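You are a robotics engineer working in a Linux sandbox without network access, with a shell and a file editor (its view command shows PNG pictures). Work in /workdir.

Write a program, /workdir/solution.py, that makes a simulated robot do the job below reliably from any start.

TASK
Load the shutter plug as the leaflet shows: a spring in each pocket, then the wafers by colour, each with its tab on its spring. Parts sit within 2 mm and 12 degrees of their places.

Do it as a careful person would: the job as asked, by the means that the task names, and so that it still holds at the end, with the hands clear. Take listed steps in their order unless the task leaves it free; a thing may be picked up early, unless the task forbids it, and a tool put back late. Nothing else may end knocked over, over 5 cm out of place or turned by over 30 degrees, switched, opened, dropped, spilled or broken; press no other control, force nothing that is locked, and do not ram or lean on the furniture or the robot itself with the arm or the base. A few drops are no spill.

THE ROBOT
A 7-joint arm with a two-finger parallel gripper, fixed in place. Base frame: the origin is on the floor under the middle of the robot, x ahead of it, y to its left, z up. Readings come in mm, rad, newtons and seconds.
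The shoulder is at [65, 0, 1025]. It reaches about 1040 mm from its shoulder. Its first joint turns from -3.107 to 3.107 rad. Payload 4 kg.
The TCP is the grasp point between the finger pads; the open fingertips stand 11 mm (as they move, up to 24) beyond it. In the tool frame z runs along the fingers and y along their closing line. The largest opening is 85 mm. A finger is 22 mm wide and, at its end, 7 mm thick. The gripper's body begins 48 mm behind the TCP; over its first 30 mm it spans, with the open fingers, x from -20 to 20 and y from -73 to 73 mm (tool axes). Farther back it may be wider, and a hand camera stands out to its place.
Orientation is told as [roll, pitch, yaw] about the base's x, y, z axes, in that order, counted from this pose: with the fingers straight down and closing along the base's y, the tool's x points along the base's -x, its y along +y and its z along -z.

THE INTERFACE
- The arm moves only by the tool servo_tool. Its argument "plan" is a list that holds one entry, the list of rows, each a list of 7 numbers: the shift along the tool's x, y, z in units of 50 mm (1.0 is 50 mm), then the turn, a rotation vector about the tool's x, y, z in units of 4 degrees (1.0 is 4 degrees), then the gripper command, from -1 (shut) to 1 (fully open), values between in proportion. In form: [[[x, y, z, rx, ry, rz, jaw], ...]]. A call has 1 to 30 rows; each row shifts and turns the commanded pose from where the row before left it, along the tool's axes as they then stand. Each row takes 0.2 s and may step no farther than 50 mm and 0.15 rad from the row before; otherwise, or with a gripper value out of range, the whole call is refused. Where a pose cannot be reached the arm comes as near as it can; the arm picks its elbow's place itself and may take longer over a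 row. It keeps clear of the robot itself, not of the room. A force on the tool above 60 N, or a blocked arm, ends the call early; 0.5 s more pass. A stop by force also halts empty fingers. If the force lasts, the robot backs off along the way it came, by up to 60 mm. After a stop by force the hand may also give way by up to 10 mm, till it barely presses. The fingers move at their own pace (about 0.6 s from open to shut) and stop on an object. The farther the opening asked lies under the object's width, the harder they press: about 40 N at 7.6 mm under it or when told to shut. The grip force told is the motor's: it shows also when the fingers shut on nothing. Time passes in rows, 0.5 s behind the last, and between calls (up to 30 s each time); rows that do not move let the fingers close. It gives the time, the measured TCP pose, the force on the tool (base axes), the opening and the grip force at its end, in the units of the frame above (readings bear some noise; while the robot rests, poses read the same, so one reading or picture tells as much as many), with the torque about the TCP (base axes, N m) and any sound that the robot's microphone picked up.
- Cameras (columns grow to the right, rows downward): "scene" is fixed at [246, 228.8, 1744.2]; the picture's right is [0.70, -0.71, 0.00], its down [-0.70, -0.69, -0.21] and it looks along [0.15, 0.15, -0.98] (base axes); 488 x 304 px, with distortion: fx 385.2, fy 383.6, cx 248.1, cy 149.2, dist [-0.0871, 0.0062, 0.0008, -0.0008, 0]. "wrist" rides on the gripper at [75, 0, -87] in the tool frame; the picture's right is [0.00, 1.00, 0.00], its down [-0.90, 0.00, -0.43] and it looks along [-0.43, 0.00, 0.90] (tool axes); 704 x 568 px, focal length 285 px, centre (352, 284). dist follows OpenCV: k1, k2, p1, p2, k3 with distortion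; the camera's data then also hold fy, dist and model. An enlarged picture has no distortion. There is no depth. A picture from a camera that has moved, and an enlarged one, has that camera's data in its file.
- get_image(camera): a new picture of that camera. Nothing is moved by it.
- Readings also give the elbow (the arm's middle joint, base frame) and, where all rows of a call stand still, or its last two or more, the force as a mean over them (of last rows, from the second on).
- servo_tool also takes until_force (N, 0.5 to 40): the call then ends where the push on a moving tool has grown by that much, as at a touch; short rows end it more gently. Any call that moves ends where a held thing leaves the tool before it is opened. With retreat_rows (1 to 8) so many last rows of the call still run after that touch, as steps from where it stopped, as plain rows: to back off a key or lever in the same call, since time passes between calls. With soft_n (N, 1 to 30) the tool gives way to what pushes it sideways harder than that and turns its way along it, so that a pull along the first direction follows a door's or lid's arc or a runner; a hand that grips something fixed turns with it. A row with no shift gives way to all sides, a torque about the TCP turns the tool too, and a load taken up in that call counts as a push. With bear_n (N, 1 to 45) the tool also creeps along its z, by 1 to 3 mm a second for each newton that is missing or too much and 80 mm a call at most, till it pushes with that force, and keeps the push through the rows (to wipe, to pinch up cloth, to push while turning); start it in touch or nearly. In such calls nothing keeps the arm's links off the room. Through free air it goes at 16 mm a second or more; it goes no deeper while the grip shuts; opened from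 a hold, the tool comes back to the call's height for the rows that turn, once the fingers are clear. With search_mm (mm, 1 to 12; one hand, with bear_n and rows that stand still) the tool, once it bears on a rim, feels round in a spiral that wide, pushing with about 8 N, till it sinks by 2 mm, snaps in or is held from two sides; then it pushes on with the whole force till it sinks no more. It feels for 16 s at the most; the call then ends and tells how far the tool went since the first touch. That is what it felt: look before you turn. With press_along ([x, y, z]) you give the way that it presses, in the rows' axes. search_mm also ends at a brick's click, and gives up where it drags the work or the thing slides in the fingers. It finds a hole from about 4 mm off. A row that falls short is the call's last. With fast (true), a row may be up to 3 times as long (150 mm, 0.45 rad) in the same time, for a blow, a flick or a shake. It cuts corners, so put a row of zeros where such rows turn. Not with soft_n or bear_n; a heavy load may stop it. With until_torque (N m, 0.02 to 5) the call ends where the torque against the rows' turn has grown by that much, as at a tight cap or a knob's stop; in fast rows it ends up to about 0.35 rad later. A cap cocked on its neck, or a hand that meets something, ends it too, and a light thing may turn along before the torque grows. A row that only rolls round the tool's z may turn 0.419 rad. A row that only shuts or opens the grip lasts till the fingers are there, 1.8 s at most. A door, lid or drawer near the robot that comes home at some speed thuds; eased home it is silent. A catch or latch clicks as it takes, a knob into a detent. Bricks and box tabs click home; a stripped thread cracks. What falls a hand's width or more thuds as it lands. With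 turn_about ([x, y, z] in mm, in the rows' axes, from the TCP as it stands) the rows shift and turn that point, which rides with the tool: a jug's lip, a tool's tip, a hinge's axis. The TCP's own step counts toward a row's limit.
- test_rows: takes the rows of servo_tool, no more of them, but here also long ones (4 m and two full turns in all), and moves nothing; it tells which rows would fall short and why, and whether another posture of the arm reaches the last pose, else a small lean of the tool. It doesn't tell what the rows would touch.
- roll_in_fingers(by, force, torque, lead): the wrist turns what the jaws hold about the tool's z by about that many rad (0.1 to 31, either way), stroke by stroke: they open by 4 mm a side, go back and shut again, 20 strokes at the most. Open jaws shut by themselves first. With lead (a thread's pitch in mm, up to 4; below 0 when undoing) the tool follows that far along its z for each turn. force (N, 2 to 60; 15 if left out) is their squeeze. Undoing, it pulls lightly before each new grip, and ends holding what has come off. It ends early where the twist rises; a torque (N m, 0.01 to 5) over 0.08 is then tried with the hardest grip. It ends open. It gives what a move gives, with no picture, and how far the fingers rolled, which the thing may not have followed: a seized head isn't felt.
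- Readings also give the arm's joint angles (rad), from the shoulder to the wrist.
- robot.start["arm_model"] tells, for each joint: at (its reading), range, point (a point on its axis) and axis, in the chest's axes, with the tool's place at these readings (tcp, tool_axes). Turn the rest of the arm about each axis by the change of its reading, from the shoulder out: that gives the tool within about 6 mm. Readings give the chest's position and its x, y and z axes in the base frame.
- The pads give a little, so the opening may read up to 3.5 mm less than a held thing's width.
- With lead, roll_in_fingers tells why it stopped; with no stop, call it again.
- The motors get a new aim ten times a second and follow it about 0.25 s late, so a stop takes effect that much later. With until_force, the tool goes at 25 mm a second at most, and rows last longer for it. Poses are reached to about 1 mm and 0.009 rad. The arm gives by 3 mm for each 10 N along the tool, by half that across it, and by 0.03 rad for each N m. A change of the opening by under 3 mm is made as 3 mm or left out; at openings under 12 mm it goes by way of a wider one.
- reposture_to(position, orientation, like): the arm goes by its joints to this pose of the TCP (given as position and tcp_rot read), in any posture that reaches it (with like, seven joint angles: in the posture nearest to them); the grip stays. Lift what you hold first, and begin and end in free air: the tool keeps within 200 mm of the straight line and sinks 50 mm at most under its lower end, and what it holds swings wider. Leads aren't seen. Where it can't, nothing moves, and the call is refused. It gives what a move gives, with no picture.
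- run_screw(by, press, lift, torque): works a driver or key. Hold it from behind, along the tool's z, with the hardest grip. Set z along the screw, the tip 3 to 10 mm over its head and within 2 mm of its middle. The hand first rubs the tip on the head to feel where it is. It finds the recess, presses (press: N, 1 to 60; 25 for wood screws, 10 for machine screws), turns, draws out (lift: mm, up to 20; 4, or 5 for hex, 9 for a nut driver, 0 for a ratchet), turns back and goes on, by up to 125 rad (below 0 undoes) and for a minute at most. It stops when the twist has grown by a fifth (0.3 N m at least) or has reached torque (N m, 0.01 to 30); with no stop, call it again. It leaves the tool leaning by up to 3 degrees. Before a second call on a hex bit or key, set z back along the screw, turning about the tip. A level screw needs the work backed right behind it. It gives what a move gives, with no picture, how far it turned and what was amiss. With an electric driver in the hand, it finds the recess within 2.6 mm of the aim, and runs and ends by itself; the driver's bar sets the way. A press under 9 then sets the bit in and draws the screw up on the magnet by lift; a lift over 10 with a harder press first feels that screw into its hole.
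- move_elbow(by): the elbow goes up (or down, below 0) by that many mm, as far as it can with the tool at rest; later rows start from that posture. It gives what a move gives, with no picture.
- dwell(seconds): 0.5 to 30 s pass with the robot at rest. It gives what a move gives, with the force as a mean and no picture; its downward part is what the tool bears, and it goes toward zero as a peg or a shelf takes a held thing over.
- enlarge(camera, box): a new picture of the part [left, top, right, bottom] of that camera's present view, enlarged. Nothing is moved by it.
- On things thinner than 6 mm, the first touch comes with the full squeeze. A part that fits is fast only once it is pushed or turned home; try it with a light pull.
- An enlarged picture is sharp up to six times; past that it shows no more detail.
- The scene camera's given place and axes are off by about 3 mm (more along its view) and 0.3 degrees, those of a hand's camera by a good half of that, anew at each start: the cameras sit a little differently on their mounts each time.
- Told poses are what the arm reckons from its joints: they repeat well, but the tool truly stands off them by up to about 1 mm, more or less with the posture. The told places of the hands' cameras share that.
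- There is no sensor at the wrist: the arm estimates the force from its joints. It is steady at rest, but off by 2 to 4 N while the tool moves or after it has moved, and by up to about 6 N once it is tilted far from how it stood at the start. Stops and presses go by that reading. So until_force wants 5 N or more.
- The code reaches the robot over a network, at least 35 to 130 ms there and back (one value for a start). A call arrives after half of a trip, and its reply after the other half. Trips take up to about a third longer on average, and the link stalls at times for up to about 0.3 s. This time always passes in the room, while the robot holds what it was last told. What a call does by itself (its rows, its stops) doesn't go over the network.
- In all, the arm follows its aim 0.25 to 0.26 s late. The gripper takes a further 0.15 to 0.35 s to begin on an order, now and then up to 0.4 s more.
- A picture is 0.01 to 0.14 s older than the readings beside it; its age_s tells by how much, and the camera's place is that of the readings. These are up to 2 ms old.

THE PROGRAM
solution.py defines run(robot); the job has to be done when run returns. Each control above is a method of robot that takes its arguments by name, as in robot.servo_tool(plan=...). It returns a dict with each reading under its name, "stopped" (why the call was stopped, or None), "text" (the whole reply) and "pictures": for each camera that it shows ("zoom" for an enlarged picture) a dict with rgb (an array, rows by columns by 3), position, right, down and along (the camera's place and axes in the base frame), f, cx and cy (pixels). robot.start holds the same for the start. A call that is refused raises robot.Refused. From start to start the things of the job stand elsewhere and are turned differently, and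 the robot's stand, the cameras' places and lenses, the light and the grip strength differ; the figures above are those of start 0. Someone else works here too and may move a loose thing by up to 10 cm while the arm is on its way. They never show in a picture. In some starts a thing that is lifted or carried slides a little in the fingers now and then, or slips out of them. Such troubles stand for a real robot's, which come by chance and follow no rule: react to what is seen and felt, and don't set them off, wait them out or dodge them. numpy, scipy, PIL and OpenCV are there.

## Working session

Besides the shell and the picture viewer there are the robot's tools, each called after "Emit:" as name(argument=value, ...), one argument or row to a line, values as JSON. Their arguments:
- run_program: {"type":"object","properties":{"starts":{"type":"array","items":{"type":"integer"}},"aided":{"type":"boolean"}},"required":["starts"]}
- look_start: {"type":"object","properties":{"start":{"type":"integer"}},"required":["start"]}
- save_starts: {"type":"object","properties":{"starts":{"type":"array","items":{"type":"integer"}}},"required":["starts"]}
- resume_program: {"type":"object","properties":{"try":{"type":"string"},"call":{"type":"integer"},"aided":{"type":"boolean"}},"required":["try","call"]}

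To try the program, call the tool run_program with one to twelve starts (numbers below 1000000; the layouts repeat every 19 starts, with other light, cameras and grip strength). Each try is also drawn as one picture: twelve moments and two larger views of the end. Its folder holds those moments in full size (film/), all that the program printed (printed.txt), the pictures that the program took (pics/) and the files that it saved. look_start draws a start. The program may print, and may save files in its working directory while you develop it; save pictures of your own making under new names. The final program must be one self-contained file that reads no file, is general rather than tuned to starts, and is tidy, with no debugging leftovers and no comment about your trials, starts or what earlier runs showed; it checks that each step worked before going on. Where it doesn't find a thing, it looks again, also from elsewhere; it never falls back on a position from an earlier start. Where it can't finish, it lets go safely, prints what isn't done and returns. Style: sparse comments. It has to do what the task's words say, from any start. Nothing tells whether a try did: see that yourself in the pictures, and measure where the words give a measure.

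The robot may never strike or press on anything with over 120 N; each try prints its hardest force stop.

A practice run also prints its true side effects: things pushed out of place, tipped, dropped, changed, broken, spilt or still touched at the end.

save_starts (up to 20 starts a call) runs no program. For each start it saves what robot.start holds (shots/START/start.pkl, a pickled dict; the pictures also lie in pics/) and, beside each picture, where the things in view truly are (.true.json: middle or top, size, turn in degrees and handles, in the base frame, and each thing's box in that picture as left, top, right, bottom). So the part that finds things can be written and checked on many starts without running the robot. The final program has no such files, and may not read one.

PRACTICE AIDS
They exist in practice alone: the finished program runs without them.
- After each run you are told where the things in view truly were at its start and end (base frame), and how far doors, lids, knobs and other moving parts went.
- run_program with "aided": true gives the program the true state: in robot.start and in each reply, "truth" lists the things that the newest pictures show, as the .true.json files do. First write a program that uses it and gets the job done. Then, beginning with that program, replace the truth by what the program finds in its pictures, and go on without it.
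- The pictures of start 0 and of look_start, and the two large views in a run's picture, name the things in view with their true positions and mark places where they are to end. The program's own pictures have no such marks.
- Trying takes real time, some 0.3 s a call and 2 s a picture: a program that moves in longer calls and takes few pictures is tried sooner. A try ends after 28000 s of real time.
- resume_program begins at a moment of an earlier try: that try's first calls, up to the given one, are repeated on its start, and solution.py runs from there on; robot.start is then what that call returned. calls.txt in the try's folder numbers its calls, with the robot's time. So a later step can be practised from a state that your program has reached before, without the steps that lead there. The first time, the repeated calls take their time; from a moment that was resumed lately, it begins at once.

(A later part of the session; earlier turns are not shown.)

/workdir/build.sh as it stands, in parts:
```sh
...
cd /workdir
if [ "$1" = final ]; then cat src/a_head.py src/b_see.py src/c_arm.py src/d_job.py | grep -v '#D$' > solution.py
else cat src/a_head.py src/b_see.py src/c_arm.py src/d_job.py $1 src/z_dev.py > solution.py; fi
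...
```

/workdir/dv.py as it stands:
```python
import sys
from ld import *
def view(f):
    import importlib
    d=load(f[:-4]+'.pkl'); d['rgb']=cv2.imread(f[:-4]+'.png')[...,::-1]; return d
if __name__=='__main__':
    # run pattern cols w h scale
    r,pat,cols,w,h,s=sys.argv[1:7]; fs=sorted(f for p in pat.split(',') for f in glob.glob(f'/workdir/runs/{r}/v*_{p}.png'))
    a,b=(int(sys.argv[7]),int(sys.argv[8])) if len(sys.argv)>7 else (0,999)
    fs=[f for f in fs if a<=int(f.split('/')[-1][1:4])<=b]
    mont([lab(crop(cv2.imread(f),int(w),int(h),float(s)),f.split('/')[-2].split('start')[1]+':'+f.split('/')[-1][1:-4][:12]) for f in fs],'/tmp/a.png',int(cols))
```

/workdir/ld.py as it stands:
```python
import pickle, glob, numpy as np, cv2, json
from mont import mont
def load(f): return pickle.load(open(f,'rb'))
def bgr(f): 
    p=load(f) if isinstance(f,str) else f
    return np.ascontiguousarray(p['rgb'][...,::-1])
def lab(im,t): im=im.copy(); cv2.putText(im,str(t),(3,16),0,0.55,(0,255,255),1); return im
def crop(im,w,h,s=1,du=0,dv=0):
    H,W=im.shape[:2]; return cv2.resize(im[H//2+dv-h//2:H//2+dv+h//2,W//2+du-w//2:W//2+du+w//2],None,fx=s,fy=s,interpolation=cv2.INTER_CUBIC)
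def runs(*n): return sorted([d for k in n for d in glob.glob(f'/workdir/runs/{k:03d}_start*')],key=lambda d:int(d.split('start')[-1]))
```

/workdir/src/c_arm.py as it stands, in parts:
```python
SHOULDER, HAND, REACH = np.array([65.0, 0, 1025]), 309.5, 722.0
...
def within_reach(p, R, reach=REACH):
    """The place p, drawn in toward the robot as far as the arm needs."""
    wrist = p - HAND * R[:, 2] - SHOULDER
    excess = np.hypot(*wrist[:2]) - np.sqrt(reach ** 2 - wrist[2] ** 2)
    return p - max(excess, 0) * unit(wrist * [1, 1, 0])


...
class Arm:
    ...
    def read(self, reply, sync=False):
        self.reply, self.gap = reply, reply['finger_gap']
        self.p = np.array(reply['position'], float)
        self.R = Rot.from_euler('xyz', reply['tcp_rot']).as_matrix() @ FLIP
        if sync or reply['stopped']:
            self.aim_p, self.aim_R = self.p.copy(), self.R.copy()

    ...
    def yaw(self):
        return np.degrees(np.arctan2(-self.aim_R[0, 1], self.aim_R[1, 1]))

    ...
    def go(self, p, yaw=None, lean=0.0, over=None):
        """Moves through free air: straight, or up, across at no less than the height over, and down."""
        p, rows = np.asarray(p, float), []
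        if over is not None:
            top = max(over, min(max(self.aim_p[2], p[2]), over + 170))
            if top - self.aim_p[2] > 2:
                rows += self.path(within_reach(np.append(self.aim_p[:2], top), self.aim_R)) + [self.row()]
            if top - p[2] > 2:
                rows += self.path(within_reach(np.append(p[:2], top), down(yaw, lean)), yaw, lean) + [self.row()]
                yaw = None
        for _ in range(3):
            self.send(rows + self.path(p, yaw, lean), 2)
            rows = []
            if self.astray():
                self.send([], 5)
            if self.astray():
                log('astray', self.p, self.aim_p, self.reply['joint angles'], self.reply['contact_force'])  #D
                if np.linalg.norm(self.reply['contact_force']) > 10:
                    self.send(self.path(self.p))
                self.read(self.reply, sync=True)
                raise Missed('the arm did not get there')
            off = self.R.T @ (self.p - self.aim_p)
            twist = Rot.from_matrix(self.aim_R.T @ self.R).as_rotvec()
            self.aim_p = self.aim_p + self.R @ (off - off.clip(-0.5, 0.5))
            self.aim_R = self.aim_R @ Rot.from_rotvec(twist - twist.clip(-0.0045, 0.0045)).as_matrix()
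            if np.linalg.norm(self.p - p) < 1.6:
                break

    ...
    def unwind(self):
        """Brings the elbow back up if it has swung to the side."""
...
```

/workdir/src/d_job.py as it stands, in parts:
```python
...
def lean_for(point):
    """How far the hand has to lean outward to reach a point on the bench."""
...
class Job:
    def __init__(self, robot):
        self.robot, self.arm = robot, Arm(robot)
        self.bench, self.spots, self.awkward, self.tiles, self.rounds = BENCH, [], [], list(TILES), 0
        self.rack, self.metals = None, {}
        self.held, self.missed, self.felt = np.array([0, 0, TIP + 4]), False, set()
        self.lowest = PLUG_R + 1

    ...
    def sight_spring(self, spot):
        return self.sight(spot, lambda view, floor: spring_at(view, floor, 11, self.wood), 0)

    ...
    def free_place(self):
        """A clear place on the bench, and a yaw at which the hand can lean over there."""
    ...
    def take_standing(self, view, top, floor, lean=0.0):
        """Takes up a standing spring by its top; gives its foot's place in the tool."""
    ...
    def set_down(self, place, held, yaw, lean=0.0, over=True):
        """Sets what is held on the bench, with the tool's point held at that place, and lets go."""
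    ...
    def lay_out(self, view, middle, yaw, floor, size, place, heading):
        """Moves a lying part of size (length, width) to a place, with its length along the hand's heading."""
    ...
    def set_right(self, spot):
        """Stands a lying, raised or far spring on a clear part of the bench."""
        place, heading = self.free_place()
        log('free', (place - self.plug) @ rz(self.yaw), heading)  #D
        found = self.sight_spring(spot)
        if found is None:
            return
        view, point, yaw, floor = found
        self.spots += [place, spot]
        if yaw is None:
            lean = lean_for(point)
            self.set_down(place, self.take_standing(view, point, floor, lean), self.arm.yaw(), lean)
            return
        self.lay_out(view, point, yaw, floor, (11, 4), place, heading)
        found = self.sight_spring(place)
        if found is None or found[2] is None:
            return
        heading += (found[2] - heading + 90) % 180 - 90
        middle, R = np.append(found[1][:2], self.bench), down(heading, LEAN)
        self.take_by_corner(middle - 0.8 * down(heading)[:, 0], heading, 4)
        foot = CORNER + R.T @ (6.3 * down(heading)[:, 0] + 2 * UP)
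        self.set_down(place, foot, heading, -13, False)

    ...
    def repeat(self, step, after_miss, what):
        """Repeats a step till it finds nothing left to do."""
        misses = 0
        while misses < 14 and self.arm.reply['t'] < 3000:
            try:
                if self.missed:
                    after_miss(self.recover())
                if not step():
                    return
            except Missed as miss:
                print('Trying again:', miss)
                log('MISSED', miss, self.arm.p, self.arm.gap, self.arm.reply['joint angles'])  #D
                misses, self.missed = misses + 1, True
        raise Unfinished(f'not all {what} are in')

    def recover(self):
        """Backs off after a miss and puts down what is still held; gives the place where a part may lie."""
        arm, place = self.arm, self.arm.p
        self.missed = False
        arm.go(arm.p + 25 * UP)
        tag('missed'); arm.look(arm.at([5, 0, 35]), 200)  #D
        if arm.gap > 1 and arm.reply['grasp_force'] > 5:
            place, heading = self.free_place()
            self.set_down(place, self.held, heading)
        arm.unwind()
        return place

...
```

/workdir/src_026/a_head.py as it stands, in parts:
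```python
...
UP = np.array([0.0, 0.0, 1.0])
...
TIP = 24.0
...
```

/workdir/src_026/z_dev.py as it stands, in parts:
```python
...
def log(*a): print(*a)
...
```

```bash
cd /workdir && for s in 10 14 16 1; do echo == $s; grep -E "^(free|flat|corner|set down|MISSED|RESULT|STOP|astray|.*Error|   STOP|rise)" runs/027_start$s/log.txt | cut -c1-150; done; python3 dv.py '027_start*' corner,down 8 500 568 0.47
```

```text
== 10
free [ -0. -96. -36.] -44.7275393686535
flat grip 4 180 10.875 19.0
flat held 4.0 [-0.36 -0.17 -0.3 ]
set down [ 0.06  0.52 -0.2 ]
corner [-0.43 -0.09  0.83]
corner held 4.0
set down [ 0.77 -0.44  0.77]
RESULT (array([427.91, 320.5 , 751.2 ]), None, 741.0029368772978)
astray [ 451.5  318.5 1041.3] [452.49 318.56 766.11] [0.351, 0.927, -0.344, 0.66, -0.223, 2.051, 2.271] [2.2, 3.2, -0.9]
MISSED the arm did not get there
astray [314.1 465.6 828.9] [320.99 463.3  841.23] [0.96, 0.754, -0.188, 1.501, 0.171, 0.901, -0.419] [-1.0, 1.9, 0.9]
MISSED the arm did not get there
astray [ 429.3  339.2 1041.3] [433.49 344.72 766.4 ] [1.096, 0.909, 0.483, 0.682, 0.103, 2.051, -2.258] [1.1, 2.5, -0.7]
MISSED the arm did not get there
astray [272.2 528.5 896.9] [270.79 532.04 901.27] [1.138, 0.721, -0.103, 1.3, 0.093, 1.093, -0.454] [-0.2, 1.5, 0.2]
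MISSED the arm did not get there
== 14
free [-60. -96. -36.] 135.2033519706349
flat grip 4 270 0.0 22.5
flat held 11.2 [ 0.22 -0.18  0.59]
set down [0.54 0.31 0.49]
corner [ 0.15  0.01 -0.38]
corner held 4.0
set down [-0.53  0.69  0.6 ]
RESULT (array([348.14, 328.27, 749.61]), None, 739.4096350207856)
free [-60. -96. -36.] 135.2033519706349
flat grip 4 270 0.0 22.5
flat held 11.2 [0.29 0.96 0.59]
set down [ 0.71 -0.02  0.49]
corner [ 0.95 -0.03 -0.43]
corner held 4.0
set down [-0.73  1.28  0.06]
RESULT (array([348.7 , 329.39, 749.61]), None, 739.4096350207856)
astray [ 352.2  318.8 1039.5] [348.34 321.44 765.78] [0.401, 0.888, -0.808, 0.906, 0.192, 2.049, 2.428] [-0.5, -0.9, 1.4]
MISSED the arm did not get there
astray [307.1 331.6 830.4] [315.05 334.12 842.12] [0.92, 0.538, -0.009, 1.934, 0.007, 0.661, -0.148] [-1.3, -0.4, 1.1]
MISSED the arm did not get there
free [-60. -96. -36.] 135.2033519706349
flat grip 4 270 0.0 22.5
flat held 11.2 [0.69 0.64 0.39]
set down [ 0.24 -0.19  0.49]
corner [ 0.14 -0.27 -0.33]
corner held 4.0
set down [-1.09  1.5   0.59]
RESULT (array([348.46, 329.71, 749.61]), None, 739.4096350207856)
== 16
free [ 60.  -94.5 -36. ] -44.979618519081015
flat grip 4 180 10.875 19.0
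flat held 4.0 [1.08 0.41 0.26]
set down [0.25 0.03 0.01]
corner [ 0.77  0.66 -0.06]
corner held 4.0
set down [ 1.23 -0.08 -0.37]
RESULT (array([437.63, 313.93, 750.44]), None, 740.2436221856815)
astray [ 453.6  338.5 1040.6] [456.68 337.9  765.53] [0.351, 0.972, -0.482, 0.593, -0.14, 2.053, 2.176] [-1.9, -0.5, 0.1]
MISSED the arm did not get there
astray [322.3 492.6 833.2] [327.07 488.46 844.39] [1.016, 0.787, -0.115, 1.4, 0.103, 0.946, -0.38] [-0.4, -0.6, -0.9]
MISSED the arm did not get there
astray [ 432.9  337.7 1041. ] [441.73 340.49 765.84] [1.107, 0.915, 0.546, 0.682, 0.061, 2.047, -2.234] [0.5, -0.5, -1.1]
MISSED the arm did not get there
astray [376.9 439.  840.7] [373.23 439.96 844.39] [0.918, 0.731, -0.052, 1.485, 0.058, 0.894, -0.195] [-0.6, -0.3, -1.8]
MISSED the arm did not get there
== 1
free [  -0. -108.  -36.] 135.19469118213618
flat grip 4 180 10.875 19.0
flat held 4.1 [-0.08 -0.36  0.13]
set down [-0.18  0.02  0.11]
corner [-0.46  0.16 -0.21]
corner held 4.1
set down [-0.66  0.67  1.5 ]
RESULT (array([383.35, 348.88, 749.97]), None, 739.7727750957673)
free [  -0. -108.  -36.] 135.19469118213618
flat grip 4 0 10.875 19.0
flat held 4.1 [-0.09 -0.23  0.35]
set down [0.63 0.54 0.23]
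corner [ 0.42 -0.4  -0.35]
corner held 4.1
set down [-0.7   1.63  0.4 ]
RESULT (array([383.35, 349.52, 749.97]), None, 739.7727750957673)
astray [ 392.2  351.9 1039.9] [404.   362.34 766.03] [0.452, 0.92, -0.654, 0.723, 0.101, 2.047, 2.374] [-0.6, -1.7, -4.6]
MISSED the arm did not get there
astray [238.5 571.3 901. ] [236.58 568.21 903.89] [1.271, 0.778, -0.005, 1.164, 0.021, 1.166, -0.504] [-1.0, -1.0, -0.7]
MISSED the arm did not get there
   STOP 371.9 stopped in row 12: the held thing left the tool; the commanded pose is now the measured one [295.1, 427.6, 1041.3] 0.0
MISSED stopped in row 12: the held thing left the tool; the commanded pose is now the measured one
```

View /tmp/a.png

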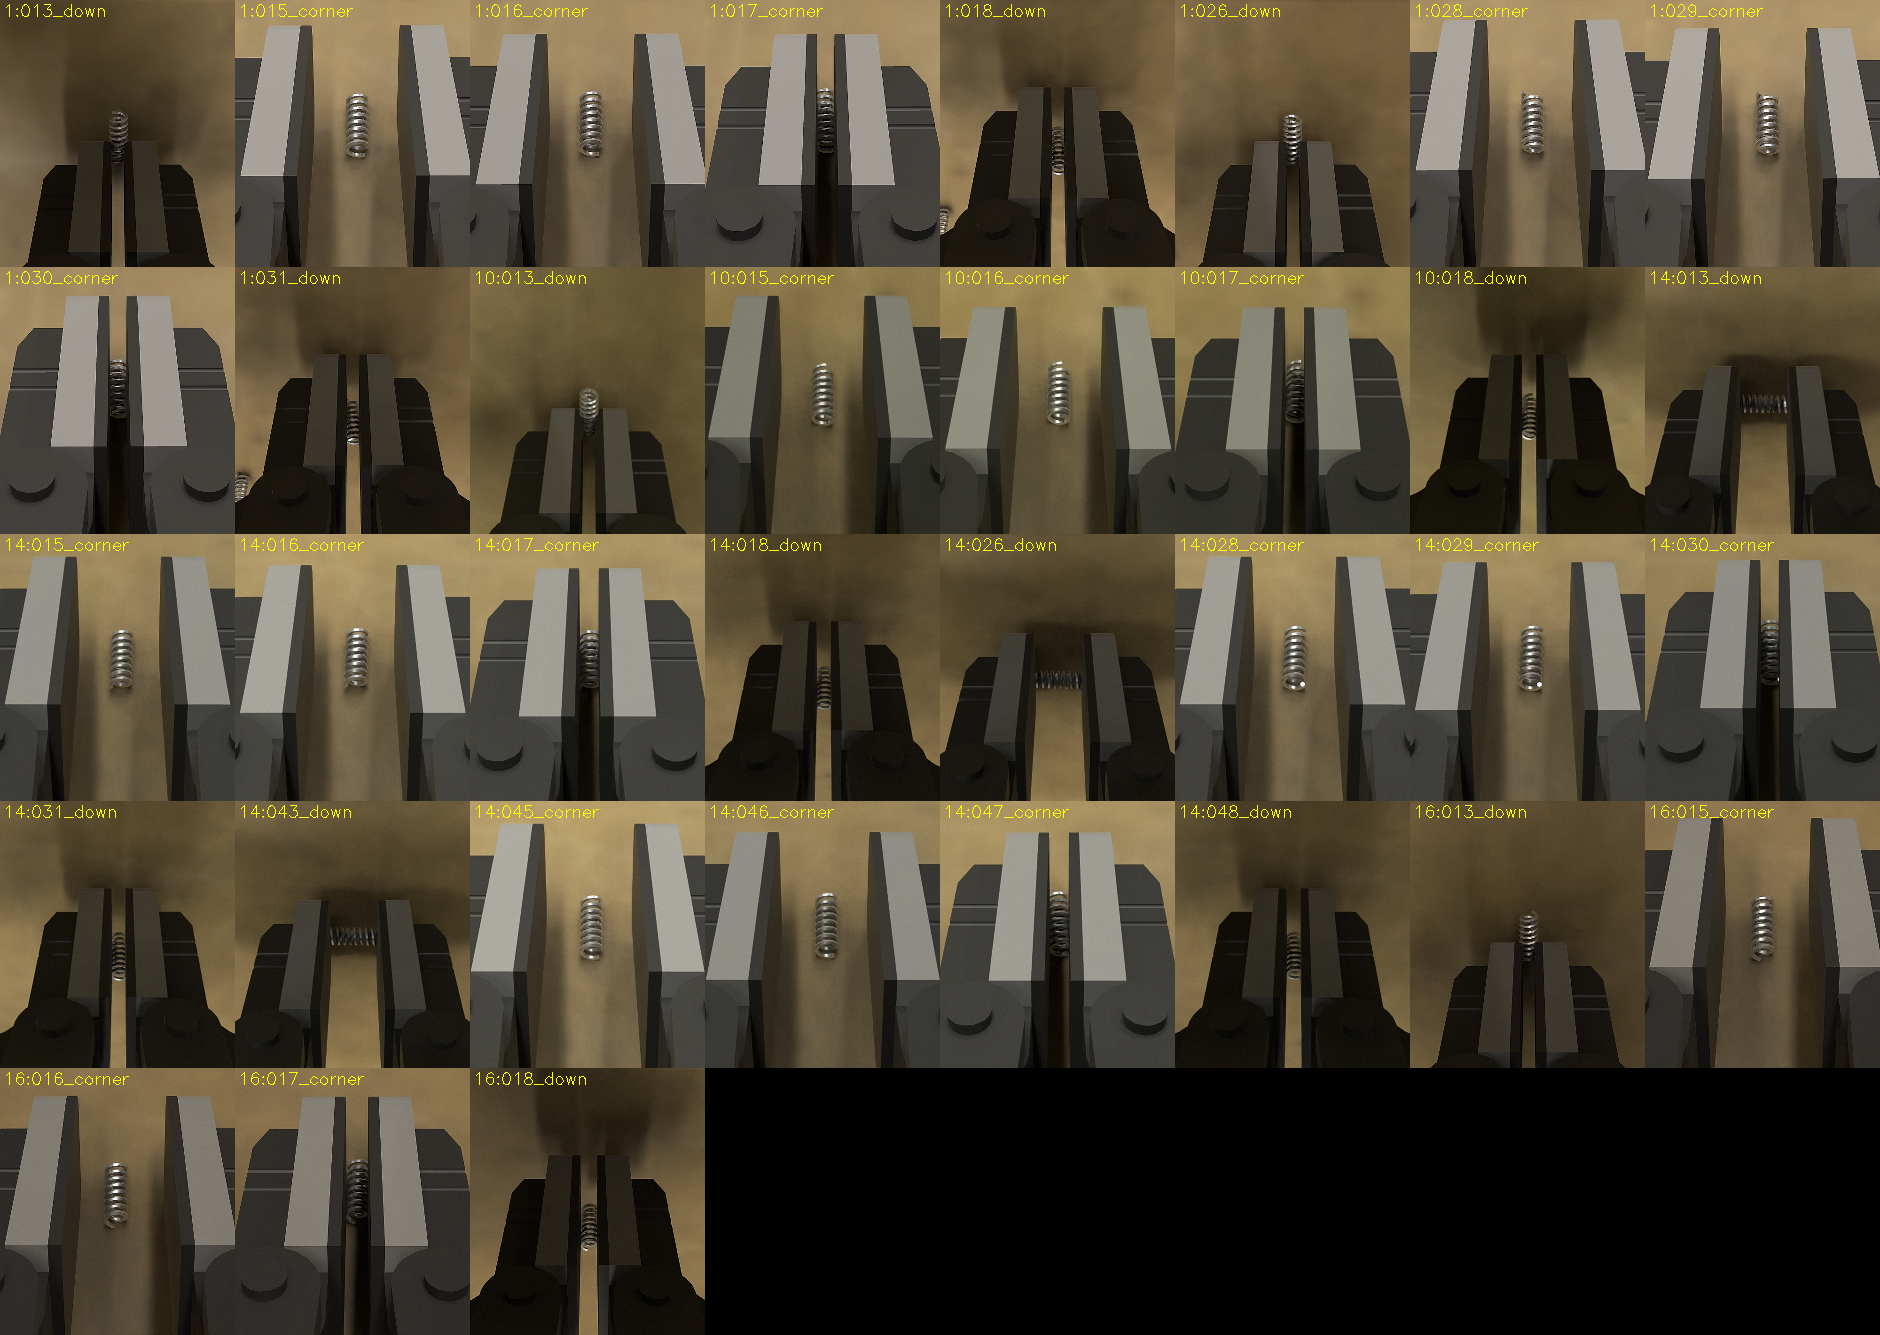

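```bash
cd /workdir && python3 - <<'E'
def sub(path, old, new):
    s=open(path).read(); assert s.count(old)==1, (path, old); open(path,'w').write(s.replace(old,new))
B,C,D='src/b_see.py','src/c_arm.py','src/d_job.py'
sub(C,'top = max(over, min(max(self.aim_p[2], p[2]), over + 170))','top = max(over, min(p[2], over + 170))')
sub(D,'''        self.spots += [place, spot]
        if yaw is None:
            lean = lean_for(point)
            self.set_down(place, self.take_standing(view, point, floor, lean), self.arm.yaw(), lean)
            return
        self.lay_out(view, point, yaw, floor, (11, 4), place, heading)
        found = self.sight_spring(place)
''','''        if yaw is None:
            lean = lean_for(point)
            self.set_down(place, self.take_standing(view, point, floor, lean), self.arm.yaw(), lean)
        else:
            self.lay_out(view, point, yaw, floor, (11, 4), place, heading)
        self.spots.insert(0, place)
        found = yaw is not None and self.sight_spring(place)
''')
sub(D,'if found is None or found[2] is None:','if not found or found[2] is None:')
sub(D,'''                if self.missed:
                    after_miss(self.recover())
''','''                if self.missed is not None:
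                    self.recover()
                    after_miss(self.missed)
                    self.missed = None
''')
sub(D,'''                misses, self.missed = misses + 1, True
''','''                misses += 1
                if self.missed is None:
                    self.missed = self.arm.p
''')
sub(D,'''        """Backs off after a miss and puts down what is still held; gives the place where a part may lie."""
        arm, place = self.arm, self.arm.p
        self.missed = False
        arm.go(arm.p + 25 * UP)
''','''        """Backs off after a miss and puts down what is still held."""
        arm = self.arm
        arm.go(within_reach(arm.p + 25 * UP, arm.R, REACH + 10))
''')
sub(D,'''            place, heading = self.free_place()
            self.set_down(place, self.held, heading)
        arm.unwind()
        return place
''','''            self.missed, heading = self.free_place()
            self.set_down(self.missed, self.held, heading)
        arm.unwind()
''')
sub(D,'np.array([0, 0, TIP + 4]), False, set()','np.array([0, 0, TIP + 4]), None, set()')
E
./build.sh; cat > sm.sh <<'E'
#!/bin/bash
for d in /workdir/runs/$1_start*; do echo "== ${d##*/}"; grep -E "MISSED|astray|blocked|stuck|Not done|Error|rise|real|^free|perched|^corner held|^flat held" $d/log.txt | cut -c1-170; grep -E "^tabs|^pockets" $d/log.txt | tail -1; grep "^pressed" $d/log.txt | awk '{printf "%.1f ", $2}'; echo; done
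E
```

```text
1197 solution.py
```

Emit:
run_program(
  starts=[2,13,11,10,14,1,3,6,9,12,15,17],
)

```text
start 2: the program ran to its end; ended at 375 s after 225 calls; force stops 0; side effects: none; picture: runs/028_start2/film.png
truly, at the start (base frame, mm): brass wafer middle [642.0, 374.0, 763.0], turned -68.0 degrees; steel wafer middle [662.0, 322.0, 763.0], turned -68.0 degrees; steel wafer middle [652.0, 348.0, 763.0], turned -68.0 degrees; brass wafer middle [631.0, 400.0, 763.0], turned -68.0 degrees
truly, at the end (base frame, mm): wafer spring middle [502.0, 463.0, 778.0], turned 130.0 degrees; copper wafer middle [683.0, 270.0, 763.0], turned -68.0 degrees; wafer spring middle [478.0, 467.0, 778.0], turned -169.0 degrees; wafer spring middle [496.0, 448.0, 778.0], turned -1.0 degrees; steel wafer middle [662.0, 322.0, 763.0], turned -68.0 degrees; wafer spring middle [493.0, 473.0, 778.0], turned -116.0 degrees; wafer spring middle [484.0, 482.0, 778.0], turned -160.0 degrees; copper wafer middle [479.0, 477.0, 778.0], turned -45.0 degrees; wafer spring middle [486.0, 458.0, 778.0], turned 61.0 degrees; shutter plug middle [490.0, 465.0, 776.0], turned -45.0 degrees; spring holder middle [354.0, 559.0, 750.0], turned -45.0 degrees; wafer holder middle [656.0, 334.0, 749.0], turned -68.0 degrees; leaflet middle [759.0, 594.0, 873.0], turned -24.0 degrees

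start 13: the program ran to its end; ended at 532 s after 318 calls; force stops 0; side effects: none; picture: runs/028_start13/film.png
truly, at the start (base frame, mm): brass wafer middle [558.0, 290.0, 763.0], turned -76.0 degrees; steel wafer middle [572.0, 236.0, 763.0], turned -76.0 degrees; steel wafer middle [565.0, 263.0, 763.0], turned -76.0 degrees; copper wafer middle [578.0, 208.0, 763.0], turned -76.0 degrees; brass wafer middle [551.0, 317.0, 763.0], turned -76.0 degrees; spring holder middle [283.0, 488.0, 750.0], turned -45.0 degrees; shutter plug middle [424.0, 389.0, 776.0], turned -45.0 degrees; leaflet middle [611.0, 517.0, 873.0], turned -48.0 degrees
truly, at the end (base frame, mm): wafer spring middle [428.0, 374.0, 778.0], turned 86.0 degrees; copper wafer middle [585.0, 181.0, 763.0], turned -76.0 degrees; wafer spring middle [435.0, 389.0, 778.0], turned 103.0 degrees; wafer spring middle [410.0, 392.0, 778.0], turned -60.0 degrees; steel wafer middle [572.0, 235.0, 763.0], turned -76.0 degrees; wafer spring middle [426.0, 399.0, 778.0], turned 176.0 degrees; steel wafer middle [565.0, 263.0, 763.0], turned -76.0 degrees; wafer spring middle [419.0, 383.0, 778.0], turned 136.0 degrees; copper wafer middle [412.0, 403.0, 778.0], turned -45.0 degrees; wafer spring middle [417.0, 408.0, 778.0], turned -1.0 degrees; shutter plug middle [423.0, 390.0, 776.0], turned -45.0 degrees; leaflet middle [611.0, 517.0, 873.0], turned -48.0 degrees; spring holder middle [284.0, 490.0, 750.0], turned -43.0 degrees; wafer holder middle [567.0, 249.0, 749.0], turned -76.0 degrees

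start 11: the program ran to its end; ended at 370 s after 232 calls; force stops 0; side effects: none; picture: runs/028_start11/film.png
truly, at the start (base frame, mm): copper wafer middle [522.0, 134.0, 763.0], turned -18.0 degrees; spring holder middle [283.0, 488.0, 750.0], turned -45.0 degrees
truly, at the end (base frame, mm): wafer spring middle [428.0, 375.0, 778.0], turned 90.0 degrees; wafer spring middle [410.0, 393.0, 778.0], turned 154.0 degrees; brass wafer middle [415.0, 168.0, 763.0], turned -18.0 degrees; wafer spring middle [425.0, 399.0, 778.0], turned -101.0 degrees; wafer spring middle [419.0, 383.0, 778.0], turned 83.0 degrees; steel wafer middle [441.0, 160.0, 763.0], turned -18.0 degrees; wafer spring middle [434.0, 390.0, 778.0], turned -135.0 degrees; copper wafer middle [412.0, 404.0, 778.0], turned -45.0 degrees; wafer spring middle [416.0, 408.0, 778.0], turned 16.0 degrees; brass wafer middle [388.0, 177.0, 763.0], turned -18.0 degrees; shutter plug middle [423.0, 391.0, 776.0], turned -45.0 degrees; spring holder middle [283.0, 488.0, 750.0], turned -45.0 degrees; leaflet middle [565.0, 588.0, 873.0], turned -53.0 degrees; wafer holder middle [454.0, 154.0, 749.0], turned -18.0 degrees

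start 10: the program ran to its end; ended at 514 s after 298 calls; force stops 0; side effects: none; picture: runs/028_start10/film.png
truly, at the start (base frame, mm): brass wafer middle [593.0, 293.0, 763.0], turned -42.0 degrees; spring holder middle [354.0, 488.0, 750.0], turned -45.0 degrees
truly, at the end (base frame, mm): wafer spring middle [479.0, 394.0, 778.0], turned 28.0 degrees; copper wafer middle [697.0, 199.0, 763.0], turned -43.0 degrees; wafer spring middle [495.0, 400.0, 778.0], turned -29.0 degrees; brass wafer middle [614.0, 275.0, 763.0], turned -43.0 degrees; wafer spring middle [504.0, 391.0, 778.0], turned 54.0 degrees; steel wafer middle [655.0, 237.0, 763.0], turned -43.0 degrees; wafer spring middle [497.0, 376.0, 778.0], turned 125.0 degrees; steel wafer middle [635.0, 256.0, 763.0], turned -43.0 degrees; wafer spring middle [489.0, 385.0, 778.0], turned 45.0 degrees; copper wafer middle [481.0, 405.0, 778.0], turned -45.0 degrees; wafer spring middle [486.0, 410.0, 778.0], turned 61.0 degrees; brass wafer middle [593.0, 293.0, 763.0], turned -43.0 degrees; shutter plug middle [492.0, 392.0, 776.0], turned -45.0 degrees; leaflet middle [597.0, 523.0, 873.0], turned -48.0 degrees; spring holder middle [354.0, 488.0, 750.0], turned -45.0 degrees; wafer holder middle [644.0, 245.0, 749.0], turned -43.0 degrees

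start 14: the program ran to its end; ended at 456 s after 278 calls; force stops 0; side effects: none; picture: runs/028_start14/film.png
truly, at the start (base frame, mm): brass wafer middle [379.0, 256.0, 763.0], turned -29.0 degrees; spring holder middle [319.0, 456.0, 750.0], turned -45.0 degrees; shutter plug middle [460.0, 354.0, 776.0], turned -45.0 degrees; wafer holder middle [440.0, 221.0, 749.0], turned -29.0 degrees
truly, at the end (base frame, mm): wafer spring middle [452.0, 350.0, 778.0], turned -149.0 degrees; copper wafer middle [502.0, 188.0, 763.0], turned -29.0 degrees; wafer spring middle [461.0, 341.0, 778.0], turned -29.0 degrees; brass wafer middle [404.0, 243.0, 763.0], turned -29.0 degrees; wafer spring middle [468.0, 357.0, 778.0], turned -87.0 degrees; steel wafer middle [453.0, 215.0, 763.0], turned -29.0 degrees; wafer spring middle [443.0, 359.0, 778.0], turned 31.0 degrees; steel wafer middle [428.0, 229.0, 763.0], turned -29.0 degrees; wafer spring middle [449.0, 375.0, 778.0], turned 150.0 degrees; copper wafer middle [445.0, 370.0, 782.0], turned -45.0 degrees; wafer spring middle [459.0, 366.0, 778.0], turned -105.0 degrees; brass wafer middle [379.0, 256.0, 763.0], turned -29.0 degrees; shutter plug middle [456.0, 357.0, 776.0], turned -44.0 degrees; wafer holder middle [440.0, 221.0, 749.0], turned -29.0 degrees; leaflet middle [584.0, 556.0, 873.0], turned -43.0 degrees; spring holder middle [319.0, 456.0, 750.0], turned -45.0 degrees

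start 1: the program ran to its end; ended at 628 s after 368 calls; force stops 0; side effects: none; picture: runs/028_start1/film.png
truly, at the start (base frame, mm): brass wafer middle [490.0, 280.0, 763.0], turned -65.0 degrees; steel wafer middle [514.0, 229.0, 763.0], turned -65.0 degrees; steel wafer middle [502.0, 254.0, 763.0], turned -65.0 degrees; brass wafer middle [478.0, 305.0, 763.0], turned -65.0 degrees; spring holder middle [318.0, 523.0, 750.0], turned -45.0 degrees; shutter plug middle [460.0, 424.0, 776.0], turned -45.0 degrees; wafer holder middle [507.0, 241.0, 749.0], turned -65.0 degrees
truly, at the end (base frame, mm): wafer spring middle [467.0, 428.0, 778.0], turned -120.0 degrees; wafer spring middle [458.0, 437.0, 778.0], turned 144.0 degrees; brass wafer middle [490.0, 280.0, 763.0], turned -65.0 degrees; wafer spring middle [442.0, 430.0, 778.0], turned -68.0 degrees; steel wafer middle [514.0, 229.0, 763.0], turned -65.0 degrees; wafer spring middle [449.0, 446.0, 778.0], turned -165.0 degrees; steel wafer middle [502.0, 254.0, 763.0], turned -65.0 degrees; wafer spring middle [461.0, 413.0, 778.0], turned 150.0 degrees; copper wafer middle [444.0, 441.0, 778.0], turned -45.0 degrees; wafer spring middle [451.0, 422.0, 778.0], turned -92.0 degrees; brass wafer middle [478.0, 305.0, 763.0], turned -65.0 degrees; shutter plug middle [455.0, 429.0, 776.0], turned -44.0 degrees; leaflet middle [656.0, 551.0, 873.0], turned -28.0 degrees; wafer holder middle [507.0, 241.0, 749.0], turned -65.0 degrees; spring holder middle [318.0, 523.0, 750.0], turned -45.0 degrees

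start 3: the program ran to its end; ended at 407 s after 240 calls; force stops 0; side effects: none; picture: runs/028_start3/film.png
truly, at the start (base frame, mm): brass wafer middle [499.0, 237.0, 763.0], turned -27.0 degrees; steel wafer middle [549.0, 212.0, 763.0], turned -27.0 degrees; steel wafer middle [524.0, 224.0, 763.0], turned -27.0 degrees; copper wafer middle [574.0, 199.0, 763.0], turned -27.0 degrees; brass wafer middle [474.0, 249.0, 763.0], turned -27.0 degrees; spring holder middle [389.0, 453.0, 750.0], turned -45.0 degrees
truly, at the end (base frame, mm): wafer spring middle [512.0, 361.0, 778.0], turned -99.0 degrees; wafer spring middle [528.0, 367.0, 778.0], turned -89.0 degrees; brass wafer middle [499.0, 237.0, 763.0], turned -27.0 degrees; wafer spring middle [537.0, 358.0, 778.0], turned 36.0 degrees; steel wafer middle [549.0, 212.0, 763.0], turned -27.0 degrees; wafer spring middle [531.0, 342.0, 778.0], turned 136.0 degrees; steel wafer middle [524.0, 224.0, 763.0], turned -27.0 degrees; wafer spring middle [521.0, 352.0, 778.0], turned -39.0 degrees; copper wafer middle [514.0, 372.0, 779.0], turned -45.0 degrees; wafer spring middle [519.0, 376.0, 778.0], turned -33.0 degrees; brass wafer middle [474.0, 249.0, 763.0], turned -27.0 degrees; shutter plug middle [525.0, 359.0, 776.0], turned -45.0 degrees; wafer holder middle [535.0, 217.0, 749.0], turned -27.0 degrees; spring holder middle [389.0, 453.0, 750.0], turned -45.0 degrees; leaflet middle [634.0, 573.0, 873.0], turned -52.0 degrees

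start 6: the program ran to its end; ended at 394 s after 235 calls; force stops 0; side effects: none; picture: runs/028_start6/film.png
truly, at the start (base frame, mm): brass wafer middle [522.0, 232.0, 763.0], turned -61.0 degrees; brass wafer middle [509.0, 256.0, 763.0], turned -61.0 degrees; spring holder middle [460.0, 453.0, 750.0], turned -45.0 degrees
truly, at the end (base frame, mm): wafer spring middle [603.0, 340.0, 778.0], turned 1.0 degrees; copper wafer middle [577.0, 134.0, 763.0], turned -61.0 degrees; wafer spring middle [594.0, 349.0, 778.0], turned 151.0 degrees; brass wafer middle [522.0, 232.0, 763.0], turned -61.0 degrees; wafer spring middle [601.0, 365.0, 778.0], turned -56.0 degrees; steel wafer middle [549.0, 183.0, 763.0], turned -61.0 degrees; wafer spring middle [585.0, 358.0, 778.0], turned -32.0 degrees; steel wafer middle [536.0, 207.0, 763.0], turned -61.0 degrees; wafer spring middle [610.0, 356.0, 778.0], turned 28.0 degrees; copper wafer middle [587.0, 369.0, 779.0], turned -45.0 degrees; wafer spring middle [591.0, 374.0, 778.0], turned 47.0 degrees; brass wafer middle [508.0, 256.0, 763.0], turned -61.0 degrees; shutter plug middle [598.0, 357.0, 776.0], turned -45.0 degrees; wafer holder middle [541.0, 194.0, 749.0], turned -61.0 degrees; spring holder middle [460.0, 453.0, 750.0], turned -45.0 degrees; leaflet middle [763.0, 583.0, 873.0], turned -38.0 degrees

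start 9: the program ran to its end; ended at 432 s after 264 calls; force stops 0; side effects: none; picture: runs/028_start9/film.png
truly, at the start (base frame, mm): copper wafer middle [524.0, 286.0, 763.0], turned -39.0 degrees; brass wafer middle [437.0, 356.0, 763.0], turned -39.0 degrees
truly, at the end (base frame, mm): wafer spring middle [504.0, 461.0, 778.0], turned 127.0 degrees; copper wafer middle [546.0, 269.0, 763.0], turned -39.0 degrees; wafer spring middle [479.0, 464.0, 778.0], turned -58.0 degrees; brass wafer middle [459.0, 339.0, 763.0], turned -39.0 degrees; wafer spring middle [498.0, 446.0, 778.0], turned -57.0 degrees; steel wafer middle [502.0, 304.0, 763.0], turned -39.0 degrees; wafer spring middle [488.0, 455.0, 778.0], turned -130.0 degrees; steel wafer middle [480.0, 321.0, 763.0], turned -39.0 degrees; wafer spring middle [495.0, 471.0, 778.0], turned -78.0 degrees; copper wafer middle [481.0, 475.0, 778.0], turned -45.0 degrees; wafer spring middle [486.0, 480.0, 778.0], turned -32.0 degrees; brass wafer middle [484.0, 469.0, 778.0], turned 135.0 degrees; shutter plug middle [492.0, 463.0, 776.0], turned -45.0 degrees; wafer holder middle [490.0, 311.0, 749.0], turned -39.0 degrees; spring holder middle [354.0, 559.0, 750.0], turned -45.0 degrees; leaflet middle [571.0, 711.0, 873.0], turned -45.0 degrees

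start 12: the program ran to its end; ended at 381 s after 233 calls; force stops 0; side effects: none; picture: runs/028_start12/film.png
truly, at the start (base frame, mm): spring holder middle [389.0, 453.0, 750.0], turned -45.0 degrees; shutter plug middle [530.0, 354.0, 776.0], turned -45.0 degrees
truly, at the end (base frame, mm): wafer spring middle [537.0, 358.0, 778.0], turned -176.0 degrees; wafer spring middle [513.0, 360.0, 778.0], turned -105.0 degrees; brass wafer middle [570.0, 180.0, 763.0], turned -28.0 degrees; wafer spring middle [519.0, 376.0, 778.0], turned 140.0 degrees; wafer spring middle [522.0, 351.0, 778.0], turned -120.0 degrees; steel wafer middle [595.0, 167.0, 763.0], turned -28.0 degrees; wafer spring middle [528.0, 367.0, 778.0], turned -52.0 degrees; copper wafer middle [514.0, 371.0, 779.0], turned -45.0 degrees; wafer spring middle [531.0, 342.0, 778.0], turned 120.0 degrees; brass wafer middle [546.0, 193.0, 763.0], turned -28.0 degrees; shutter plug middle [525.0, 359.0, 776.0], turned -45.0 degrees; leaflet middle [602.0, 571.0, 873.0], turned -47.0 degrees; spring holder middle [389.0, 453.0, 750.0], turned -45.0 degrees; wafer holder middle [607.0, 159.0, 749.0], turned -28.0 degrees

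start 15: the program ran to its end; ended at 409 s after 250 calls; force stops 0; side effects: none; picture: runs/028_start15/film.png
truly, at the start (base frame, mm): wafer spring middle [245.0, 435.0, 746.0], turned -101.0 degrees; wafer spring middle [227.0, 418.0, 746.0], turned -177.0 degrees; brass wafer middle [374.0, 202.0, 763.0], turned -31.0 degrees; wafer holder middle [433.0, 164.0, 749.0], turned -31.0 degrees; shutter plug middle [460.0, 354.0, 776.0], turned -45.0 degrees
truly, at the end (base frame, mm): wafer spring middle [445.0, 356.0, 778.0], turned -101.0 degrees; wafer spring middle [470.0, 354.0, 778.0], turned -177.0 degrees; brass wafer middle [398.0, 187.0, 763.0], turned -31.0 degrees; wafer spring middle [452.0, 372.0, 778.0], turned 64.0 degrees; steel wafer middle [446.0, 158.0, 763.0], turned -31.0 degrees; wafer spring middle [461.0, 363.0, 778.0], turned 114.0 degrees; steel wafer middle [422.0, 173.0, 763.0], turned -31.0 degrees; wafer spring middle [464.0, 338.0, 778.0], turned -91.0 degrees; copper wafer middle [447.0, 367.0, 778.0], turned -45.0 degrees; wafer spring middle [455.0, 347.0, 778.0], turned 165.0 degrees; brass wafer middle [374.0, 202.0, 763.0], turned -31.0 degrees; shutter plug middle [458.0, 355.0, 776.0], turned -45.0 degrees; leaflet middle [551.0, 513.0, 873.0], turned -48.0 degrees; spring holder middle [318.0, 453.0, 750.0], turned -45.0 degrees; wafer holder middle [433.0, 164.0, 749.0], turned -31.0 degrees

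start 17: the program ran to its end; ended at 400 s after 249 calls; force stops 0; side effects: none; picture: runs/028_start17/film.png
truly, at the start (base frame, mm): brass wafer middle [635.0, 313.0, 763.0], turned -26.0 degrees; steel wafer middle [660.0, 300.0, 763.0], turned -26.0 degrees; copper wafer middle [711.0, 276.0, 763.0], turned -26.0 degrees; brass wafer middle [610.0, 325.0, 763.0], turned -26.0 degrees; shutter plug middle [530.0, 424.0, 776.0], turned -45.0 degrees
truly, at the end (base frame, mm): wafer spring middle [515.0, 428.0, 778.0], turned 73.0 degrees; copper wafer middle [517.0, 439.0, 779.0], turned -45.0 degrees; wafer spring middle [524.0, 419.0, 778.0], turned 159.0 degrees; brass wafer middle [635.0, 313.0, 763.0], turned -26.0 degrees; wafer spring middle [540.0, 425.0, 778.0], turned 9.0 degrees; steel wafer middle [685.0, 288.0, 763.0], turned -26.0 degrees; wafer spring middle [531.0, 435.0, 778.0], turned 119.0 degrees; steel wafer middle [660.0, 300.0, 763.0], turned -26.0 degrees; wafer spring middle [533.0, 410.0, 778.0], turned -132.0 degrees; copper wafer middle [695.0, 281.0, 760.0], turned -41.0 degrees; wafer spring middle [522.0, 444.0, 778.0], turned -150.0 degrees; brass wafer middle [610.0, 325.0, 763.0], turned -26.0 degrees; shutter plug middle [528.0, 427.0, 776.0], turned -45.0 degrees; spring holder middle [389.0, 523.0, 750.0], turned -45.0 degrees; wafer holder middle [672.0, 293.0, 749.0], turned -26.0 degrees; leaflet middle [667.0, 680.0, 873.0], turned -55.0 degrees
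```

```bash
cd /workdir && ./sm.sh 028; tail -42 runs/028_start2/log.txt | cut -c1-150; grep -E "^(follow|slot |release|drawn|fit)" runs/028_start1/log.txt | cut -c1-120
```

```text
== 028_start1
MISSED stopped in row 1: the held thing left the tool; the commanded pose is now the measured one [341.3 438.4 792.5] 0.0 [0.974, 0.785, -0.038, 1.567, 0.04, 0.791, 1.328
free [  -0.  -109.5  -36. ] 135.22577180694617
flat held 11.1 [-0.15  0.67  0.26]
MISSED stopped in row 16: the held thing left the tool; the commanded pose is now the measured one [383.5 363.3 870.2] 5.5 [0.564, 0.651, -0.445, 1.616, 0.33, 0.949, 2.61
free [  -0.  -109.5  -36. ] 135.22577180694617
flat held 11.1 [0.63 0.89 0.34]
corner held 4.1
MISSED stopped in row 7: the held thing left the tool; the commanded pose is now the measured one [368.8 358.9 782.8] 0.0 [1.934, 1.614, 1.26, 1.337, -0.286, 1.286, -1.80
free [  -0.  -109.5  -36. ] 135.22577180694617
flat held 11.1 [0.33 0.01 0.44]
corner held 4.1
real time 423.78863978385925
tabs [1.26 1.15 1.26 1.17 1.26 1.01]
-2.1 
== 028_start10
MISSED stopped in row 4: the held thing left the tool; the commanded pose is now the measured one [322.2 396.7 841.1] 0.0 [0.983, 0.627, -0.003, 1.698, 0.003, 0.819, 1.37
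free [ -0. -96. -36.] -44.77318223781458
flat held 11.2 [ 0.69 -0.   -0.26]
corner held 4.0
blocked at [16.66 -6.8   8.18]
real time 344.0867259502411
tabs [1.25 1.14 1.26 1.14 1.26 1.2 ]
-1.1 
== 028_start11
real time 257.72341227531433
tabs [1.28 0.97 1.29 0.97 1.3  1.02]
-0.8 
== 028_start12
blocked at [ 3.69 -7.08  8.82]
real time 274.4918403625488
tabs [1.23 1.16 1.24 1.18 1.25 1.03]
-2.4 
== 028_start13
MISSED stopped in row 7: the held thing left the tool; the commanded pose is now the measured one [320.1 427.  839.6] 0.0 [0.972, 0.675, -0.077, 1.607, 0.061, 0.862, 1.28
free [ -0.  -94.5 -36. ] -45.02338479719469
flat held 5.5 [-0.2   0.87  0.64]
MISSED the fingers do not hold the part [274.6 450.5 764. ] 5.5 [1.211, 0.799, 0.141, 1.669, -0.162, 0.684, 0.271]
free [ -0.  -94.5 -36. ] -45.02338479719469
flat held 11.3 [-0.35  1.08  0.73]
corner held 4.1
real time 356.01234698295593
tabs [1.19 1.05 1.21 1.1  1.21 1.13]
-0.6 
== 028_start14
free [-60. -96. -36.] 135.12754074928563
flat held 4.0 [0.08 0.68 0.32]
corner held 4.0
stuck 16.79000494409263
real time 311.9368200302124
tabs [1.25 1.12 1.25 1.14 1.25 1.05]
3.8 1.5 
== 028_start15
MISSED stopped in row 5: the held thing left the tool; the commanded pose is now the measured one [467.5 139.4 801.3] 0.0 [0.283, 0.63, -0.061, 1.887, 0.059, 0.628, 0.646
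real time 280.62121868133545
tabs [1.25 1.08 1.23 1.1  1.23 1.17]
-0.8 
== 028_start17
MISSED stopped in row 4: the held thing left the tool; the commanded pose is now the measured one [694.7 281.3 870.8] 0.0 [0.466, 1.126, 0.218, 0.529, -0.195, 1.496, 0.73
real time 283.38657808303833
tabs [1.27 1.07 1.29 1.11 1.29 1.17]
-0.7 
== 028_start2
real time 252.84847402572632
tabs [1.26 1.1  1.27 1.15 1.27 1.09]
-2.4 
== 028_start3
MISSED stopped in row 3: the held thing left the tool; the commanded pose is now the measured one [361.9 556.8 786.3] 0.0 [1.136, 1.016, 0.143, 1.058, -0.133, 1.077, 1.36
real time 266.1348979473114
tabs [1.24 1.13 1.23 1.17 1.23 1.05]
-2.4 
== 028_start6
blocked at [-15.8   -0.11   8.31]
real time 282.41848063468933
tabs [1.21 1.12 1.2  1.14 1.2  1.01]
-0.8 
== 028_start9
real time 315.541809797287
tabs [1.22 1.08 1.27 1.08 1.27 1.15]
-0.6 -0.6 
rack (array([656.06, 335.68, 759.72]), 112.0, 0.9364087581634521)
      [v033_wafer t=306.0]
wafer 0 (array([631.06, 399.87, 774.72]), -68.35853069412582, 1, 'brass', {'score': 0.3405693471431732, 'share': 0.875, 'top': array([149.25, 117.62, 
      [v034_wafer t=307.4]
wafer 1 (array([641.2 , 374.24, 774.72]), -68.3009692685163, 1, 'brass', {'score': 0.3399507403373718, 'share': 0.875, 'top': array([148.69, 116.57,  
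      [v035_wafer t=308.7]
wafer 2 (array([651.63, 347.77, 774.72]), -68.26282162360162, 1, 'steel', {'score': 0.34144631028175354, 'share': 0.875, 'top': array([124.47, 127.53,
      [v036_wafer t=310.1]
wafer 3 (array([662.06, 321.86, 774.72]), -68.34399380674827, 1, 'steel', {'score': 0.34676092863082886, 'share': 0.875, 'top': array([125.82, 128.85,
      [v037_wafer t=311.5]
wafer 4 (array([672.32, 296.03, 774.71]), -68.37002432558428, 1, 'copper', {'score': 0.33843404054641724, 'share': 1.0, 'top': array([134.03,  67.3 , 
      [v038_pre t=313.5]
side [-0.   0.5 -0. ] 0.7261904761904762
lower 8 -0.0 [669.3 294.3 795.1] [-1.6, 0.1, 0.0]
lower 8 -0.4 [668.8 294.7 786.7] [-1.1, 1.3, 0.1]
held [ 3.69  0.   33.99] 1.9
      [v039_wheld t=333.0]
follow [ 0.15 -0.02 -0.03] 0.7682539682539683
slot 0 0 0 [-16.19  -0.13  17.69]
lower 4 -0.1 [481.5 469.  824.3] [-2.1, 1.5, -0.2]
lower 3 0.1 [481.7 469.3 821.5] [-1.9, 0.5, -0.5]
lower 3 0.0 [481.9 469.5 818.4] [-2.2, 0.8, -0.2]
lower 2 0.1 [481.7 469.5 816.5] [-1.7, 0.5, -0.7]
lower 3 0.0 [481.9 469.4 813.4] [-2.5, -0.2, -0.5]
release [-16.19   0.3    2.69]
      [v040_wrel t=346.0]
      [v041_wcheck t=350.1]
touch -0.1 [481.8 469.3 827.3] [-2.0, 1.1, -1.2]
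touch -0.2 [481.4 469.3 825.2] [-0.8, 0.4, -0.8]
touch 0.0 [481.8 469.5 823.4] [-1.2, 0.5, -1.0]
touch -0.3 [481.4 469.  821.1] [-1.3, 0.7, -0.7]
touch -0.1 [481.5 469.  819.3] [-2.1, 1.1, -0.4]
touch -0.2 [481.5 469.1 817.2] [-1.9, 0.6, -0.3]
touch -0.1 [481.4 468.9 815.3] [-0.8, 0.4, 0.3]
touch 0.1 [481.4 469.  813.5] [-1.1, -0.5, 0.3]
touch 0.1 [481.3 469.2 811.5] [-1.7, -0.9, 0.3]
touch 1.9 [481.5 469.4 811.3] [-1.5, -1.1, 2.8]
pressed -2.4221804232365685
      [v042_slots t=368.6]
tabs [1.26 1.1  1.27 1.15 1.27 1.09]
      [v043_end t=372.9]
real time 252.84847402572632
fit (array([459.47, 424.43, 775.76]), -44.761367267274395, 0.9644808743169399)
fit (array([459.44, 424.55, 775.75]), -44.78708911883327, 0.9453551912568307)
follow [ 0.22 -0.21  0.01] 0.5564738292011019
slot 0 0 [-16.2    9.36  13.8 ]
drawn [-15.92   7.21   7.5 ]
release [-15.99   7.31   4.8 ] [-0.3, 0.3, 0.0]
follow [ 0.13  0.51 -0.06] 0.7978142076502732
slot 2 0 [-3.24  9.28 13.71]
drawn [-3.04  7.08  8.01]
release [-3.18  6.94  5.11] [-0.2, -0.5, -1.2]
follow [ 0.12 -0.26 -0.1 ] 0.9508196721311475
slot 4 0 [ 9.47  9.35 13.16]
drawn [9.54 7.44 6.96]
release [9.75 7.15 4.66] [0.3, 0.3, -0.6]
follow [-0.31 -0.37  0.  ] 0.711484593837535
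slot 1 0 [-9.85 -9.43 15.08]
drawn [-10.19  -7.09   8.98]
release [-9.91 -7.1   5.58] [-0.6, -1.7, 0.6]
follow [-0.33  0.15 -0.01] 0.8497267759562842
slot 3 0 [ 3.24 -8.98 13.46]
drawn [ 3.53 -6.86  7.26]
release [ 3.17 -6.95  4.96] [-1.3, -1.4, 1.3]
follow [-0.27  0.05  0.14] 0.953551912568306
slot 5 0 [15.76 -9.16 14.2 ]
drawn [16.33 -7.47  7.9 ]
release [16.26 -7.4   5.3 ] [-0.5, -2.1, -1.5]
fit (array([459.18, 424.86, 775.79]), -44.630224469346565, 0.8847352024922118)
fit (array([459.03, 424.82, 775.71]), -44.66991115864313, 0.8603174603174604)
follow [ 0.27 -0.16 -0.03] 0.7777777777777778
slot 0 0 0 [-16.32  -0.4   16.98]
release [-15.96   0.3    2.98]
```

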